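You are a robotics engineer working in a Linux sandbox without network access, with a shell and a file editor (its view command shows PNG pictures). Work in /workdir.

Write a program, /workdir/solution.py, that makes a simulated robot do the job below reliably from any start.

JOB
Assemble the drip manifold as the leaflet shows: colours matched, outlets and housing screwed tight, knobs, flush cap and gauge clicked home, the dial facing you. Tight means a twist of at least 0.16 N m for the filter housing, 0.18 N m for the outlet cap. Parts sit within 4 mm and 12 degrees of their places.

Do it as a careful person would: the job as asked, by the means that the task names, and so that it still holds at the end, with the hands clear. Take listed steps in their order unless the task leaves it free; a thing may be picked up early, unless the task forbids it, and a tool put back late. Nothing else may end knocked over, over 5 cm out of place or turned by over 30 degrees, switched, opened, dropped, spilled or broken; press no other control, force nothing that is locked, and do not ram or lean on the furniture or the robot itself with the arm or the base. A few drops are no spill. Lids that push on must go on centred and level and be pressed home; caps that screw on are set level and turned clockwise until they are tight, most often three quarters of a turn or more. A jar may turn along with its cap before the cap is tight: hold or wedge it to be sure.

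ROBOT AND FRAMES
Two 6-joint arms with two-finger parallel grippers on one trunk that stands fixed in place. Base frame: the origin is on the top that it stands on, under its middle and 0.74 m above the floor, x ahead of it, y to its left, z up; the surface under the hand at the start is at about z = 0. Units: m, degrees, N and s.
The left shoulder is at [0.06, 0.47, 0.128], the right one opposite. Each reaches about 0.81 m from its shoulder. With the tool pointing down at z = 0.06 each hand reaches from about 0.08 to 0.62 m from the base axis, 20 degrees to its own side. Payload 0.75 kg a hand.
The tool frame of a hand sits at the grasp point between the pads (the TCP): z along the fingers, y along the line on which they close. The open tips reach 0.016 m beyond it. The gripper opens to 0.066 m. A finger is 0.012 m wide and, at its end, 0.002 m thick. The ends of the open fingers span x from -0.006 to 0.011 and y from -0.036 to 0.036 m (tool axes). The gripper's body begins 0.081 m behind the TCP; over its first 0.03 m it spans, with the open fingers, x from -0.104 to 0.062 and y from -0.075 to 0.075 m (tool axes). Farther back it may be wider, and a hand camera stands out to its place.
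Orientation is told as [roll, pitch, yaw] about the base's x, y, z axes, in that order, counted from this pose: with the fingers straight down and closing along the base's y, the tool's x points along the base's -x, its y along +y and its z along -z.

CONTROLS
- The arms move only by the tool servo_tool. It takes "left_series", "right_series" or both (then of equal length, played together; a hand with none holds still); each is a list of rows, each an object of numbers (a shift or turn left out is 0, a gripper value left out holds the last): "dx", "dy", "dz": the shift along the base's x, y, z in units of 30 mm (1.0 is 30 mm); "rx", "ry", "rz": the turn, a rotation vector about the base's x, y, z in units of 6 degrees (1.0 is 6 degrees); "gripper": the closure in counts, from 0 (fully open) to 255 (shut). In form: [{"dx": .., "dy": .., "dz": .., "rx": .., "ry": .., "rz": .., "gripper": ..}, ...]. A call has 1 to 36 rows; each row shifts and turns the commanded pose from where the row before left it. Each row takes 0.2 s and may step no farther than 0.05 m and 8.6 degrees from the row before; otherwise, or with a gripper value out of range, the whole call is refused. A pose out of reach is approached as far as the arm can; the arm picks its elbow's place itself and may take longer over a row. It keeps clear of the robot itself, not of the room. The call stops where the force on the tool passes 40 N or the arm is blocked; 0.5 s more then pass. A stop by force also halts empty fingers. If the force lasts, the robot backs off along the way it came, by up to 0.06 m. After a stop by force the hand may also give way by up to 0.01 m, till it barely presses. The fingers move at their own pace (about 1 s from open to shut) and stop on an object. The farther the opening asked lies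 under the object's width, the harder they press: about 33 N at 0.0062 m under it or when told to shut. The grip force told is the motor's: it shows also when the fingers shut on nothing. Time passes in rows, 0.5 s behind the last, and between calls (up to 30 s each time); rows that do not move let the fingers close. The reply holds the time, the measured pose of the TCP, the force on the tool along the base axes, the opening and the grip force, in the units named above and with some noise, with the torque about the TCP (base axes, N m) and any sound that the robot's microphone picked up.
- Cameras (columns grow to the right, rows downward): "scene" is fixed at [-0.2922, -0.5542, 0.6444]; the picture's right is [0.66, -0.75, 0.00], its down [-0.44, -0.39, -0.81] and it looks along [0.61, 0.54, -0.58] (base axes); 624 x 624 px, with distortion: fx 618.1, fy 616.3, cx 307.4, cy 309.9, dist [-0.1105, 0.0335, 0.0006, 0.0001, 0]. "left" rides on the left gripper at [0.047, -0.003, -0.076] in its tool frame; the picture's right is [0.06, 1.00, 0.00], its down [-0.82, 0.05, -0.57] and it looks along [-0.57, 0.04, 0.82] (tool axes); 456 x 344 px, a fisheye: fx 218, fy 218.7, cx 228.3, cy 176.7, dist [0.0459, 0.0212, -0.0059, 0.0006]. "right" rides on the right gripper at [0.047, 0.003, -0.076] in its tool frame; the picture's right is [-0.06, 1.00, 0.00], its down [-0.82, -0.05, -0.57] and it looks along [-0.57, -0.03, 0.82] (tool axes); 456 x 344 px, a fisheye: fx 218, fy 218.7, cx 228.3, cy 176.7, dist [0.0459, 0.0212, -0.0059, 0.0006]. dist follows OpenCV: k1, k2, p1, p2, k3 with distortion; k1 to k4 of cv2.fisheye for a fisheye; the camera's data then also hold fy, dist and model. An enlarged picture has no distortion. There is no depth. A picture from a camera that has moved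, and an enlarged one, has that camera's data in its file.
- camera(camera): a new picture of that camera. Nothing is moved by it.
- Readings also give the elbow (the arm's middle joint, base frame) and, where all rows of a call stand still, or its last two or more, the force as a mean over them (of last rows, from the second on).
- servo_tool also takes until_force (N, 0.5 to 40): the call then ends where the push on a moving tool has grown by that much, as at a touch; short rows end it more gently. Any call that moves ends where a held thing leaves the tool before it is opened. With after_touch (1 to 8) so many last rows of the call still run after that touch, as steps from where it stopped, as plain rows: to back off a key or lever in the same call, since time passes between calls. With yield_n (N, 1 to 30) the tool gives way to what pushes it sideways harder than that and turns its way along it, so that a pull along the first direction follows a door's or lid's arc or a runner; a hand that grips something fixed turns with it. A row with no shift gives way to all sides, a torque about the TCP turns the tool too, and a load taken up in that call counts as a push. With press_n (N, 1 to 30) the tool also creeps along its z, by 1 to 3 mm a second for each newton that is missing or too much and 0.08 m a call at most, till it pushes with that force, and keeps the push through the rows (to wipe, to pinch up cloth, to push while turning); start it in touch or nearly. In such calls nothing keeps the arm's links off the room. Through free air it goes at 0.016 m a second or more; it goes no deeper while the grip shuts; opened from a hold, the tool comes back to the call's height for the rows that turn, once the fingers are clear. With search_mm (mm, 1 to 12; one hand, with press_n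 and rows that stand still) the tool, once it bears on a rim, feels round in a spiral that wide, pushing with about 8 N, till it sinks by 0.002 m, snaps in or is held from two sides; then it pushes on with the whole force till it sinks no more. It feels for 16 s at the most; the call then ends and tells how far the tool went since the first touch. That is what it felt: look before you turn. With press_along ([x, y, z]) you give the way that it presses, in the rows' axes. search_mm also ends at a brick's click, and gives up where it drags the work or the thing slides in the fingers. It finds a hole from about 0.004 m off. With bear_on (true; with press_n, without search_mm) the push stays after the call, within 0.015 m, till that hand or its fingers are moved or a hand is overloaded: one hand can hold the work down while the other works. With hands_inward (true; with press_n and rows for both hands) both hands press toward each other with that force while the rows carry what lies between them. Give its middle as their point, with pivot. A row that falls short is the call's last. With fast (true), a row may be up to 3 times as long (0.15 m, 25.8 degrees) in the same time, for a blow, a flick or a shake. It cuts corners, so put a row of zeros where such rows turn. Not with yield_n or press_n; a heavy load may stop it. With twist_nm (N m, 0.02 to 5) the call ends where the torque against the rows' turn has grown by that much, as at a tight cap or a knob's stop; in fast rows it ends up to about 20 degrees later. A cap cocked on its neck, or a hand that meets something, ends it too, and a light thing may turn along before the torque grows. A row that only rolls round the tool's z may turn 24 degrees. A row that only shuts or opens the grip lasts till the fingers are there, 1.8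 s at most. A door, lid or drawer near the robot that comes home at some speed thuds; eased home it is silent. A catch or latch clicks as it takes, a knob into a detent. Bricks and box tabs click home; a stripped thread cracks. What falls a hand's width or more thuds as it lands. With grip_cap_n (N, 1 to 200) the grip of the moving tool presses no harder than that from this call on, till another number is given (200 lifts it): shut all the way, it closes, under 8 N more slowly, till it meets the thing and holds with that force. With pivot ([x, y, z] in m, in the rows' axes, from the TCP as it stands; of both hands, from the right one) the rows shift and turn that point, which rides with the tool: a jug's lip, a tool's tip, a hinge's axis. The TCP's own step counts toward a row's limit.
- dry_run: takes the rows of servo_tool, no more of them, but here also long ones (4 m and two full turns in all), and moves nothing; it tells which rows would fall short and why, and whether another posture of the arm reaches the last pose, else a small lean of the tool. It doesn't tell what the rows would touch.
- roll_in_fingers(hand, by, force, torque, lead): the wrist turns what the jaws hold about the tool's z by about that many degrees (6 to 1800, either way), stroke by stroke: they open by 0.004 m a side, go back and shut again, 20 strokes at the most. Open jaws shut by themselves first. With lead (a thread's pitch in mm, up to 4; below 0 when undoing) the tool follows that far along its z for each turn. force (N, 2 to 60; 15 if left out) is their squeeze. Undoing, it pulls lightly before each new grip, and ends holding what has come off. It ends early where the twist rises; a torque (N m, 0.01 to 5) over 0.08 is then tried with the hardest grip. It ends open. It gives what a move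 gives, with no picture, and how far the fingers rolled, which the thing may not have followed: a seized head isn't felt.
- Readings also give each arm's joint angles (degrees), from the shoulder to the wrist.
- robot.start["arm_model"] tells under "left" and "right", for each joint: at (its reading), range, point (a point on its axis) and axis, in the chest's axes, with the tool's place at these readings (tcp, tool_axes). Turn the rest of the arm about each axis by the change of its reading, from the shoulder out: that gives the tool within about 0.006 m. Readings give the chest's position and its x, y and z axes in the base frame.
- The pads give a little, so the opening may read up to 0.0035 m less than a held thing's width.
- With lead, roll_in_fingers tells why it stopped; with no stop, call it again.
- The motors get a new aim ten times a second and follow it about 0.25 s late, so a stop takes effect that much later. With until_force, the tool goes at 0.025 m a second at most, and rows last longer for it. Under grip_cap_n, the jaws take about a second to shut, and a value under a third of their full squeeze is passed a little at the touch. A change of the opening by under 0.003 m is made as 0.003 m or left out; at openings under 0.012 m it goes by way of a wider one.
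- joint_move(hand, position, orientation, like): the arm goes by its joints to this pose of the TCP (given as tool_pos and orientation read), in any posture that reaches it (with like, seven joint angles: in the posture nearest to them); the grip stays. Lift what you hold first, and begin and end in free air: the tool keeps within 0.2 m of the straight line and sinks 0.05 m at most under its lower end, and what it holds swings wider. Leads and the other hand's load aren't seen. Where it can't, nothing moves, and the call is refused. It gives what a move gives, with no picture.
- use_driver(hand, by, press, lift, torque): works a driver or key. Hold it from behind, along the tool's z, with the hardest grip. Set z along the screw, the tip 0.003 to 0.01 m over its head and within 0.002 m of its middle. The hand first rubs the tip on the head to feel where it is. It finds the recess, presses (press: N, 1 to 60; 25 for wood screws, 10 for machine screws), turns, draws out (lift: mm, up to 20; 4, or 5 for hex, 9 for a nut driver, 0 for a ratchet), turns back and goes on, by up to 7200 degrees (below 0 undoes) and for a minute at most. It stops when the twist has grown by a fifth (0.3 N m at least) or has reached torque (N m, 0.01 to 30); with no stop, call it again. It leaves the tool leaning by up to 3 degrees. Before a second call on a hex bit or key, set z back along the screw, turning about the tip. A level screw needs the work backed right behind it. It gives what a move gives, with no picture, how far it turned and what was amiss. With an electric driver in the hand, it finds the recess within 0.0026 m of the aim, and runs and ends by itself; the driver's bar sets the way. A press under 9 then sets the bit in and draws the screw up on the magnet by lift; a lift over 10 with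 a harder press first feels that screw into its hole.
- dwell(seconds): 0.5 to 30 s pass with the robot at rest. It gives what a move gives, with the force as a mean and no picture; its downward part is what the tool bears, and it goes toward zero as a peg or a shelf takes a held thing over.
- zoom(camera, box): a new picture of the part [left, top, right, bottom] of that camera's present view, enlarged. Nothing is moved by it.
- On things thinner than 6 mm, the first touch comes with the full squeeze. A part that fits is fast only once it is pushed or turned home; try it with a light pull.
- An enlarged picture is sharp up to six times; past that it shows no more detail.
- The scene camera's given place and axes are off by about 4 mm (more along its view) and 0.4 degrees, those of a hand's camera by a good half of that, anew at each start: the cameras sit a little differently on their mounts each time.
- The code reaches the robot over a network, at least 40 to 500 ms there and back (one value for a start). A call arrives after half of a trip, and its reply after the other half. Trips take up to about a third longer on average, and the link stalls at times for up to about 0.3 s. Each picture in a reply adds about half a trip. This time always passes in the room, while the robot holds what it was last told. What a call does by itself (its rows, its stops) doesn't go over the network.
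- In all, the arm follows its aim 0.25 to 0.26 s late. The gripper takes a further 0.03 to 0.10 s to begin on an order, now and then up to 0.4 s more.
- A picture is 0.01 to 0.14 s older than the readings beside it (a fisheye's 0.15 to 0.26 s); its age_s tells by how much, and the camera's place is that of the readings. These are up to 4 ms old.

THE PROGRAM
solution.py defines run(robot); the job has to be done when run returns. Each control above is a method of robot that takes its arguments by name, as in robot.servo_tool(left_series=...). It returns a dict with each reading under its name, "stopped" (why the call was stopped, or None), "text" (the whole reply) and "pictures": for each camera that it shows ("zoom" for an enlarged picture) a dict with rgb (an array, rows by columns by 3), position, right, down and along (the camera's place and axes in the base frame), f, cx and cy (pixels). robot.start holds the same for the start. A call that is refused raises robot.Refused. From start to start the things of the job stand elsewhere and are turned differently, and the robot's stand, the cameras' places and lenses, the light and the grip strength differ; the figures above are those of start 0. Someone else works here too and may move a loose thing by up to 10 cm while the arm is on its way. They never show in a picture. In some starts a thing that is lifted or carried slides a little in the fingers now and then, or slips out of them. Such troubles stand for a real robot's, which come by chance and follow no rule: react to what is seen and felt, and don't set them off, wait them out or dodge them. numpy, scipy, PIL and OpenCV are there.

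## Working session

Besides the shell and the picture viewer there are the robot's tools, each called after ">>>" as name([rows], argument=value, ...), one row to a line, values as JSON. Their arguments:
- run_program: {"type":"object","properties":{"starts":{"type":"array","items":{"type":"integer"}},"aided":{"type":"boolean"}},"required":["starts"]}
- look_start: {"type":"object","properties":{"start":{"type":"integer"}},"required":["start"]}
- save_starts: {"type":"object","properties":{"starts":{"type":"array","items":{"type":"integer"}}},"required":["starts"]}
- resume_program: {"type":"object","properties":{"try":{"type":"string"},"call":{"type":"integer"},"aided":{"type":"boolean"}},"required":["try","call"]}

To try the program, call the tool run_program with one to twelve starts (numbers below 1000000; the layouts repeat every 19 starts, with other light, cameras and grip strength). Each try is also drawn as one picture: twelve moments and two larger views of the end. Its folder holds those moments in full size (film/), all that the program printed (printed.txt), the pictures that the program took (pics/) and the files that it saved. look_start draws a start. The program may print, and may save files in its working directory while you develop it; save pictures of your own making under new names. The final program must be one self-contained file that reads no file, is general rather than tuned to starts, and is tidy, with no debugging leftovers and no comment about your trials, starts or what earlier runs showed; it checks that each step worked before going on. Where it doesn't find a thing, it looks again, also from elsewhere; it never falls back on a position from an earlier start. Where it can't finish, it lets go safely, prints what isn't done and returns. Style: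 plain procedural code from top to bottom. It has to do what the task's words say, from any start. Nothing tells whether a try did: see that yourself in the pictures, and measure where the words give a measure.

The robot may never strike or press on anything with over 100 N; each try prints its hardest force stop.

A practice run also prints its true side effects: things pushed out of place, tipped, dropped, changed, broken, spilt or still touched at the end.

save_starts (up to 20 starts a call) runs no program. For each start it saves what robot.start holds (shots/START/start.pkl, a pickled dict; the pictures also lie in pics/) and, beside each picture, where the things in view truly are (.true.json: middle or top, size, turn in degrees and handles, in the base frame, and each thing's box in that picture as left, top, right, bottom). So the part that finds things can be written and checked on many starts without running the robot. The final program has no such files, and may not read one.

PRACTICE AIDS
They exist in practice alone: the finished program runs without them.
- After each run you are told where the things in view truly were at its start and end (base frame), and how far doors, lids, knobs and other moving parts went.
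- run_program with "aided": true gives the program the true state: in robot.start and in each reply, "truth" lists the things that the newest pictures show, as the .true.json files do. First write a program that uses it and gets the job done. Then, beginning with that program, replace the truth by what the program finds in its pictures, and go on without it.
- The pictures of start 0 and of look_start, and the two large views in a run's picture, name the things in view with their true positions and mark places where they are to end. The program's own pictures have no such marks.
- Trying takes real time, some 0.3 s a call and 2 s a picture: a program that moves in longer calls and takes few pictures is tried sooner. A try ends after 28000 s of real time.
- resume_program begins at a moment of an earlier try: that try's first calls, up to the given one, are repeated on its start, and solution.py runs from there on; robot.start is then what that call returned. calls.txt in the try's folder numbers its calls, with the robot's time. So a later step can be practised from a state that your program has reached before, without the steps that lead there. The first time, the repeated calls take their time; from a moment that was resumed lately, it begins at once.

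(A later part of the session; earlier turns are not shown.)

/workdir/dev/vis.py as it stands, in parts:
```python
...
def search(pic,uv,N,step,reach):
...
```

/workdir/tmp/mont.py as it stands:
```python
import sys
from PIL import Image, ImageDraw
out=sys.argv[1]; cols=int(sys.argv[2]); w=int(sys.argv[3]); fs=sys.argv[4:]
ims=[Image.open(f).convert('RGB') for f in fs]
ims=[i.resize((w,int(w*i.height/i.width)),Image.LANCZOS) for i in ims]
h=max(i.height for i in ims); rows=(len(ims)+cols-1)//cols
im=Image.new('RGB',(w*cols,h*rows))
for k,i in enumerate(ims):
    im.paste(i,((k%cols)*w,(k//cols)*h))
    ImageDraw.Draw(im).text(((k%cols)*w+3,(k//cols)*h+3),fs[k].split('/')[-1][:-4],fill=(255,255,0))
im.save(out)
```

```bash
cd /workdir; awk '/STEP 16/{p=1} p' runs/041_start83/dev.txt | grep -v "things\|board \|CHECKPOINT t" | head -95 | cut -c1-170;  ls runs/041_start83/ov | grep marker | head -40 | tr '\n' ' '
```

```text
#796 CHECKPOINT STEP 16 marker t 2091 cpu 76
#796 TAKE green marker right [ 0.43 -0.39  0.01] cost 15.55 tilts 37.80 37.50 room 12.00 t 1585.80
#800 look 0.85 likeness 0.65 1.00
#800 miss [  1.57   0.5  -55.72] [-1.73  0.95  0.24]
#802 look 0.69 likeness 0.67 1.00
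#802 miss [-0.79 -0.6  -3.15] [-0.37  0.53  0.2 ]
#804 look 0.69 likeness 0.63 1.00
#804 miss [ 1.15 -0.63 -1.3 ] [-0.37 -0.09  0.21]
#805 shut t 1601.70 F [-4.63 -0.28  2.63] T [ 0.01 -0.11 -0.06] open 2.70 32.70
#807 swing -2.90 27.62
#807 in hand [ 1.01  0.22 -1.91  0.31 -2.73 -0.12] match 0.88 87
#808 CHECKPOINT over marker t 2112 cpu 77
#811 swing 0.30 28.07
#811 in hand [ 0.92  0.07 -1.91  0.04 -2.43 -0.06] match 0.96 150
#811 line up [-0.46 -0.11  0.36]
#812 dip [-0.99 -0.2  24.72] aim 21.16 t 1612.70 F [2.5 1.5 6.1] T [-0.37  0.19  0.2 ] open 2.70 32.80
#813 scribbled [-1.44 -0.77 15.57] t 1619.90 F [11.5  8.3  4.7] T [-0.23  0.16  0.14] open 3.10 33.00
#814 dip [-1.19 -1.32  9.09] aim 12.57 t 1621.30 F [8.3 6.7 7.3] T [-0.03  0.08  0.16] open 2.70 33.10
#815 sunk [-2.02 -1.73  3.17] t 1622.40 F [-14.5 -11.2  -1.3] T [ 0.22 -0.48 -0.15] open 3.10 33.40
#818 check 0.89 64 [-0.14  0.    0.83 -0.06 -2.27  0.28]
#820 check 1.00 80 [-0.09 -0.02  0.14  0.06 -2.25 -0.23]
#820 CHECKPOINT STEP 17 marker t 2146 cpu 77
#820 TAKE orange marker right [ 0.52 -0.41  0.  ] cost 6.85 tilts 20.36 22.50 room 12.00 t 1626.30
#823 look 0.68 likeness 0.28 1.00
#823 TROUBLE what was taken for the marker does not look like it
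#839 markers [0.01 0.78 0.62 0.71] [0. 3. 0. 2.]
#839 rack [ 447.22 -390.94   -2.7 ] -10.88 match 0.64
#839 TAKE orange marker right [ 0.51 -0.4   0.  ] cost 9.61 tilts 22.99 22.50 room 12.00 t 1653.40
#842 look 0.69 likeness 0.27 1.00
#842 TROUBLE what was taken for the marker does not look like it
#858 markers [0.   0.62 0.73 0.75] [0. 3. 0. 2.]
#858 rack [ 451.49 -391.96   -0.  ] -10.98 match 0.73
#858 TAKE orange marker right [ 0.52 -0.41  0.  ] cost 15.52 tilts 22.99 22.50 room 12.00 t 1683.50
#861 look 0.72 likeness 0.27 1.00
#861 TROUBLE what was taken for the marker does not look like it
#877 markers [0.   0.76 0.63 0.7 ] [0. 3. 0. 2.]
#877 rack [ 447.17 -391.06   -2.71] -10.87 match 0.62
#877 TAKE orange marker right [ 0.51 -0.4   0.  ] cost 25.64 tilts 23.11 22.50 room 12.00 t 1711.30
#880 look 0.70 likeness 0.27 1.00
#880 TROUBLE what was taken for the marker does not look like it
#896 markers [0.01 0.7  0.64 0.71] [0. 3. 0. 2.]
#896 rack [ 452.3  -391.91    0.09] -10.90 match 0.67
#896 TAKE orange marker right [ 0.52 -0.4   0.  ] cost 28.33 tilts 52.65 52.50 room 10.22 t 1740.20
#899 look 0.64 likeness 0.12 0.72
#899 TROUBLE what was taken for the marker does not look like it
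#915 markers [0.   0.71 0.63 0.71] [1. 3. 0. 2.]
#915 rack [ 451.58 -391.85    0.39] -11.01 match 0.74
#915 TAKE orange marker right [ 0.52 -0.4   0.  ] cost 30.73 tilts 52.68 52.50 room 10.22 t 1771.10
#918 look 0.66 likeness 0.11 0.75
#918 TROUBLE what was taken for the marker does not look like it
#934 markers [0.01 0.8  0.59 0.7 ] [0. 3. 0. 2.]
#934 rack [ 447.28 -391.05   -2.86] -10.86 match 0.62
#934 TAKE orange marker right [ 0.51 -0.4   0.  ] cost 36.86 tilts 52.72 52.50 room 10.22 t 1800.50
#937 look 0.59 likeness 0.10 0.76
#937 TROUBLE what was taken for the marker does not look like it
#953 markers [0.   0.61 0.72 0.75] [1. 3. 0. 2.]
#953 rack [ 451.65 -391.65    0.26] -11.06 match 0.73
#953 TAKE orange marker right [ 0.52 -0.4   0.  ] cost 39.51 tilts 23.00 22.50 room 12.00 t 1830.10
#956 look 0.71 likeness 0.27 1.00
#956 miss [ -0.31   4.02 -61.13] [-0.76  0.72  0.79]
#957    reply: stopped in row 11 (right hand): the force on the tool passed its limit at 40 N (the readings are from after the stop); the commanded pose is now the measur
#957 TROUBLE the right hand met something: stopped in row 11 (right hand): the force on the tool passed its limit at 40 N (the readings are from after the stop); the comm
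#973 markers [0.   0.71 0.51 0.7 ] [0. 3. 0. 2.]
#973 rack [ 453.73 -391.98   -0.06] -10.86 match 0.61
#973 TAKE orange marker right [ 0.52 -0.4   0.01] cost 45.86 tilts 52.61 52.50 room 10.22 t 1861.90
#976 look 0.57 likeness 0.12 0.76
#976 TROUBLE what was taken for the marker does not look like it
#992 markers [0.   0.6  0.65 0.72] [0. 3. 0. 2.]
#992 rack [ 452.7  -391.95   -0.07] -10.87 match 0.64
#992 TAKE orange marker right [ 0.52 -0.4   0.  ] cost 57.03 tilts 22.74 22.50 room 12.00 t 1891.40
#995 look 0.68 likeness 0.30 1.00
#995 miss [ -1.18   0.27 -63.54] [-1.07  1.87  0.77]
#997 look 0.66 likeness 0.21 0.81
#997 TROUBLE what was taken for the marker does not look like it
#1013 markers [0.   0.65 0.63 0.71] [0. 3. 0. 2.]
#1013 rack [ 442.65 -388.04    0.61] -11.44 match 0.69
#1013 TAKE orange marker right [ 0.51 -0.4   0.  ] cost 60.58 tilts 52.66 52.50 room 10.22 t 1923.40
#1016 look 0.54 likeness 0.12 0.78
#1016 TROUBLE what was taken for the marker does not look like it
#1032 markers [0.   0.49 0.75 0.72] [0. 3. 0. 2.]
#1032 rack [ 442.66 -388.29    0.65] -11.46 match 0.72
#1032 TAKE orange marker right [ 0.51 -0.4   0.  ] cost 78.57 tilts 52.66 52.50 room 10.22 t 1953.00
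#1035 look 0.55 likeness 0.10 0.71
#1035 TROUBLE what was taken for the marker does not look like it
#1051 markers [0.01 0.6  0.64 0.71] [0. 3. 0. 2.]
#1051 rack [ 443.51 -388.6     0.11] -11.50 match 0.60
#1051 TAKE orange marker right [ 0.51 -0.4   0.01] cost 78.83 tilts 22.68 22.50 room 12.00 t 1982.40
#1054 look 0.61 likeness 0.30 1.00
#1054 miss [ -0.61   3.07 -62.56] [-0.13  3.21  1.36]
#1056 look 0.62 likeness 0.26 1.00
#1056 miss [ -4.31   0.64 -27.14] [-1.55  2.72  0.99]
#1057    reply: stopped in row 5 (right hand): the force on the tool passed its limit at 42 N (the readings are from after the stop); the commanded pose is now the measur
#1057 TROUBLE the right hand met something: stopped in row 5 (right hand): the force on the tool passed its limit at 42 N (the readings are from after the stop); the comm
#1073 markers [0.   0.5  0.79 0.76] [1. 3. 0. 2.]
#1073 rack [ 442.81 -387.58    0.61] -11.36 match 0.70
0056_markers.jpg 0799_hover_marker.jpg 0800_look_marker.jpg 0802_look_marker.jpg 0804_look_marker.jpg 0807_hand_marker.jpg 0811_hand_marker.jpg 0818_check_marker.jpg 0820_check_marker.jpg 0822_hover_marker.jpg 0823_look_marker.jpg 0839_markers.jpg 0841_hover_marker.jpg 0842_look_marker.jpg 0858_markers.jpg 0860_hover_marker.jpg 0861_look_marker.jpg 0877_markers.jpg 0879_hover_marker.jpg 0880_look_marker.jpg 0896_markers.jpg 0898_hover_marker.jpg 0899_look_marker.jpg 0915_markers.jpg 0917_hover_marker.jpg 0918_look_marker.jpg 0934_markers.jpg 0936_hover_marker.jpg 0937_look_marker.jpg 0953_markers.jpg 0955_hover_marker.jpg 0956_look_marker.jpg 0973_markers.jpg 0975_hover_marker.jpg 0976_look_marker.jpg 0992_markers.jpg 0994_hover_marker.jpg 0995_look_marker.jpg 0997_look_marker.jpg 1013_markers.jpg 
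```

```bash
cd /workdir; O=runs/041_start83/ov; python tmp/mont.py tmp/m.png 4 450 $O/{0056_markers,0799_hover_marker,0822_hover_marker,0823_look_marker,0839_markers,0858_markers,0899_look_marker,0956_look_marker}.jpg; grep -m3 "markers\|rack \[" runs/041_start83/dev.txt | cut -c1-200
```

```text
#56 markers [0.77 0.74 0.6  0.68] [1. 3. 0. 2.]
#56 rack [ 452.3  -391.25    0.15] -11.06 match 0.91
#839 markers [0.01 0.78 0.62 0.71] [0. 3. 0. 2.]
```

View /workdir/tmp/m.png

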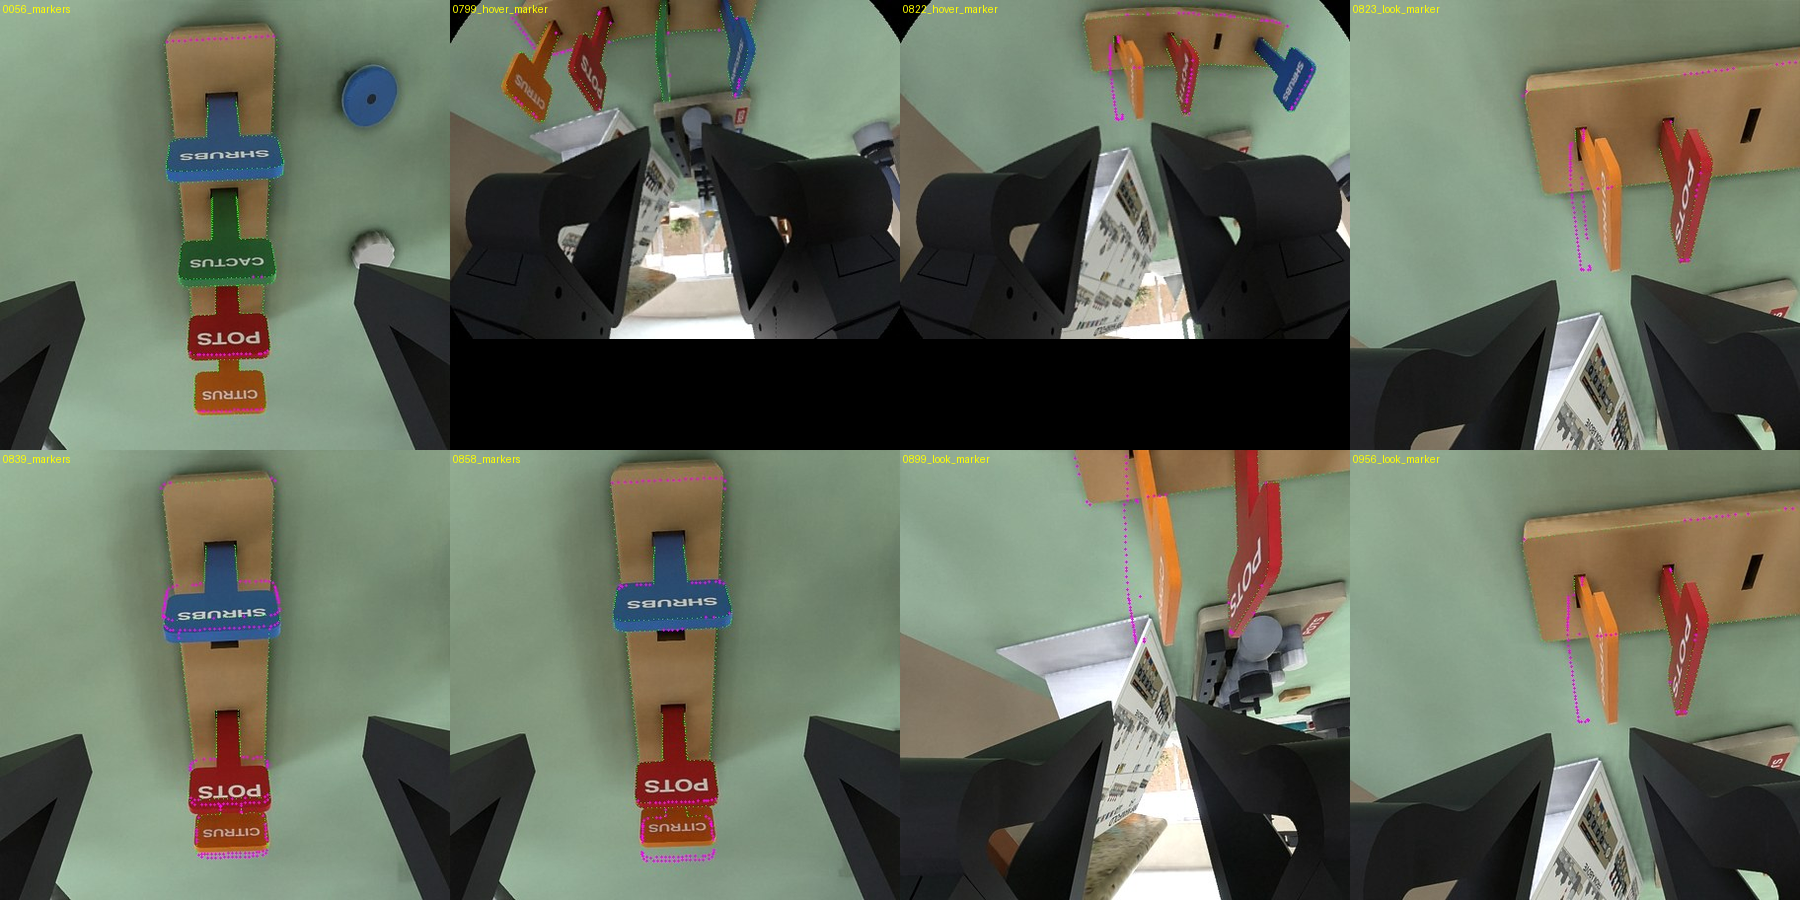

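```bash
cd /workdir; for s in 74 79 82 85; do echo == $s; grep -v "things\|board \|CHECKPOINT t" runs/041_start$s/dev.txt | grep -B9 -A2 "TROUBLE\|passed its limit" | cut -c1-170; done; echo == 83;  grep -v "things\|board \|CHECKPOINT t" runs/041_start83/dev.txt | grep -B3 -A2 "TROUBLE.*cap" | cut -c1-170
```

```text
== 74
#548 dip [-0.64  0.45  7.76] aim 9.20 t 1015.50 F [-5.9  2.2  2. ] T [ 0.13  0.03 -0.02] open 23.40 33.20
#549 dip [-0.43  0.53  1.82] aim 3.20 t 1016.70 F [-3.9  1.1  2.3] T [ 0.19  0.15 -0.03] open 23.40 32.90
#550 sunk [-0.62  0.76  0.79] t 1017.80 F [-8.4  5.8  4.9] T [-0.21 -0.36  0.02] open 23.40 33.70
#553 check 0.82 144 [ 0.18  0.07 -0.56 -0.02  0.64 -0.  ]
#555 check 0.88 125 [ 0.08  0.04  0.33 -0.12  0.3   0.  ]
#555 CHECKPOINT STEP 13 housing t 1485 cpu 53
#555 TAKE None housing left [0.59 0.24 0.03] cost 40.21 tilts 45.92 52.50 room 12.00 t 1021.40
#558 look 0.92 likeness 0.94 1.00
#558 miss [  3.21  -8.43 -64.1 ] [-0.18  0.32  0.79]
#558 TROUBLE the hand cannot get at the housing
#562 gone cap [ 0.62  0.27 -0.  ]
#568 TAKE None housing left [0.59 0.24 0.03] cost 25.80 tilts 43.43 52.50 room 12.00 t 1045.30
== 79
#3 labels [ 0.46  0.03 -0.07] [0.6  0.82 0.49 0.43] [0. 1. 2. 3.]
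#54 leaflet [ 0.56 -0.04  0.  ] 32.29
#56 markers [0.88 0.77 0.81 0.69] [1. 3. 0. 2.]
#56 rack [ 313.38 -355.67    0.19] 4.68 match 0.89
#56 CHECKPOINT STEP 0 knob t 155 cpu 18
#56 TAKE None knob left [ 0.27  0.1  -0.  ] cost 2.62 tilts 0.00 0.00 room 7.15 t 100.30
#59 gone knob [ 0.27  0.1  -0.  ]
#59 TROUBLE the knob is not where it was
#61 TAKE None knob left [ 0.27  0.06 -0.  ] cost 2.65 tilts 0.00 0.00 room 7.15 t 124.10
#63 gone knob [ 0.27  0.06 -0.  ]
#63 TROUBLE the knob is not where it was
#65 TAKE None knob left [ 0.27  0.01 -0.  ] cost 2.67 tilts 0.00 0.00 room 7.15 t 131.20
#68 look 0.33 likeness 0.91 1.00
--
#366 scribbled [-0.36 -0.64  9.66] t 726.00 F [2.3 2.2 4.2] T [-0.21 -0.08 -0.01] open 34.00 27.70
#367 dip [-0.41 -0.32  9.52] aim 5.70 t 727.40 F [ -6.9 -10.2   2.9] T [ 0.09 -0.35  0.03] open 34.00 28.00
#368 scribbled [ 0.45 -0.8   5.45] t 734.80 F [ -6.8 -12.1  -2.2] T [ 0.28 -0.35  0.06] open 34.00 28.30
#369 sunk [ 0.31 -0.72  5.42] t 736.10 F [-3.2 -7.2  5. ] T [ 0.45 -0.26 -0.01] open 34.00 28.10
#369 strokes -110.00 10.00
#370 stroke 10.64 total 10.64 [ 0.53 -1.26  5.84]  t 737.80 F [-17.91 -25.41  -4.24] T [ 0.79 -0.19  0.03] open 34.00 28.20
#374 regrip [-0.86 -2.08 -3.45] [ 0.72  1.49 -0.01]
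#375 shut t 746.60 F [-11.15  -8.48   2.01] T [-0.05 -0.02  0.01] open 34.40 27.80
#376 stroke 120.37 total 131.01 [-0.9   0.13  5.93]  t 752.00 F [-18.43 -23.98  -0.32] T [0.56 0.12 0.12] open 34.40 28.20
#378    reply: stopped in row 1 (right hand): the force on the tool passed its limit at 40 N (the readings are from after the stop); the commanded pose is now the measure
#380 regrip [-0.08  9.82 17.45] [ 0.97  5.63 -0.11]
#381 regrip [ 0.29 -0.7  -2.03] [-0.51 -0.11 -0.25]
== 82
#472 regrip [3.01 1.97 3.31] [0.51 0.29 0.  ]
#473 regrip [ 0.09  0.74 -0.13] [0.06 0.33 0.1 ]
#474 shut t 952.70 F [1.69 1.52 6.4 ] T [-0.39  0.31  0.01] open 34.90 33.10
#475    reply: stopped in row 3 (right hand): the torque grew by the amount asked; the commanded pose is now the measured one | heard None []
#475 stroke 2.70 total 1106.58 [-0.36 -0.68  0.09] stopped in row 3 (right hand): the torque grew by the amount t 953.90 F [-1.5 -0.8  1.7] T [ 0.12 -0.33 -0.25] open 34.
#476 tightened t 956.40 F [ -8.17 -12.29  -5.56] T [ 0.39 -0.09  0.18] open 34.20 33.60
#480 regrip [ 1.55 -0.47  1.26] [0.3  0.35 0.  ]
#481 shut t 961.40 F [ 8.27 10.18  2.97] T [-0.53  0.29  0.01] open 34.90 32.40
#484 check 0.66 91 [-0.18 -0.09 -0.14 -0.04  0.28 -0.  ]
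#485 TROUBLE the cap is not home
#487 TAKE None cap right [ 0.39 -0.08  0.07] cost 3.12 tilts 0.00 0.00 room 9.45 t 968.30
#490 miss [ -0.28  -0.03 -54.77] [ 0.45 -0.54  0.06]
== 85
#603 dip [ 0.    2.17 16.13] aim 17.46 t 1282.40 F [-5.5  4.7  2.2] T [ 0.11 -0.01  0.02] open 23.40 33.10
#604 dip [-0.09  1.98 15.8 ] aim 13.46 t 1283.60 F [-13.2   8.1   1.3] T [ 0.03 -0.23  0.02] open 23.40 32.80
#605 dip [ 0.    0.47 13.94] aim 9.46 t 1284.80 F [-12.5   7.7  -1.2] T [-0.24 -0.28  0.01] open 23.40 32.70
#606 scribbled [-0.77  0.69  5.36] t 1292.20 F [-3.8  2.1  0.3] T [-0.22  0.04  0.05] open 23.40 32.70
#607 sunk [-1.    0.29  0.23] t 1293.60 F [-12.9   9.8  -2. ] T [-0.39 -0.51  0.05] open 23.40 33.10
#610 check 0.73 131 [-0.06  0.08 -0.1  -0.01  0.12  0.  ]
#612 check 0.84 114 [-0.04  0.04 -0.24 -0.13  0.1  -0.  ]
#612 CHECKPOINT STEP 13 housing t 1651 cpu 56
#612 TAKE None housing left [0.39 0.32 0.03] cost 23.89 tilts 43.50 52.50 room 12.00 t 1298.10
#614 TROUBLE the housing is not where it was
#616 TAKE None housing left [0.36 0.32 0.03] cost 25.42 tilts 43.51 52.50 room 12.00 t 1307.20
#619 look 0.88 likeness 0.94 1.00
== 83
#365 CHECKPOINT STEP 9 cap t 857 cpu 42
#365 TAKE None cap right [ 0.3  -0.29 -0.  ] cost 4.12 tilts 7.50 7.50 room 9.45 t 663.10
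#369 look 0.00 likeness 0.00 1.00
#369 TROUBLE what was taken for the cap does not look like it
#371 TAKE None cap right [ 0.31 -0.32 -0.  ] cost 5.01 tilts 7.50 7.50 room 9.45 t 674.90
#373 gone cap [ 0.3  -0.29 -0.  ]
#373 gone cap [ 0.31 -0.32 -0.  ]
#373 TROUBLE the cap is not where it was
#375 TAKE None cap right [ 0.32 -0.38 -0.  ] cost 4.07 tilts 7.50 7.50 room 9.45 t 684.00
#378 look 0.62 likeness 0.83 1.00
```

```bash
cd /workdir; python - <<'EOF'
import re,glob
for f in sorted(glob.glob('runs/03[5-9]_*/dev.txt')+glob.glob('runs/04*/dev.txt')):
    L=open(f).read().split('\n'); kind=None
    for i,l in enumerate(L):
        if 'TAKE' in l: kind=re.search(r'TAKE \S+ (.*?) (left|right)',l).group(1)
        if 'slid?' in l:
            m=float(l.split()[2]); m2=float(L[i+1].split('match')[1].split()[0])
            if m2>m+0.1: print(f.split('/')[1],kind,l,'->',L[i+1][6:])
EOF
grep -c "slid?" runs/04[01]*/dev.txt | tr '\n' ' '
```

```text
036_start43 marker #904 slid? 0.38 0.82 33 -> n hand [ -3.22  -0.58  -7.59  -0.4  -11.78   0.99] match 0.82 33
036_start44 marker #768 slid? 0.29 0.93 63 -> n hand [  2.68  -0.24  -0.87  -0.14 -15.4    0.1 ] match 0.93 63
038_start41 knob #88 slid? 0.31 [0.59 0.34 0.31 0.08 0.17] [37. 31. 27.  7. 17.] ->  hand [  7.76   1.18  -5.28   0.01 -15.29  -0.04] match 0.59 37
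038_start47 knob #139 slid? 0.27 [0.74 0.52 0.41 0.32 0.25] [40. 30. 24. 19. 16.] -> n hand [ 3.68  1.36 -3.69 -0.28 -8.93 -0.1 ] match 0.74 40
041_start76 knob #94 slid? 0.37 [0.59 0.4  0.3  0.12 0.2 ] [47. 38. 28. 11. 21.] ->  hand [ 5.8   1.53 -4.58  0.45 -9.42  0.01] match 0.59 47
runs/040_start59/dev.txt:1 runs/041_start74/dev.txt:4 runs/041_start75/dev.txt:1 runs/041_start76/dev.txt:1 runs/041_start77/dev.txt:3 runs/041_start78/dev.txt:0 runs/041_start79/dev.txt:2 runs/041_start80/dev.txt:0 runs/041_start81/dev.txt:3 runs/041_start82/dev.txt:1 runs/041_start83/dev.txt:0 runs/041_start84/dev.txt:3 runs/041_start85/dev.txt:1 
```

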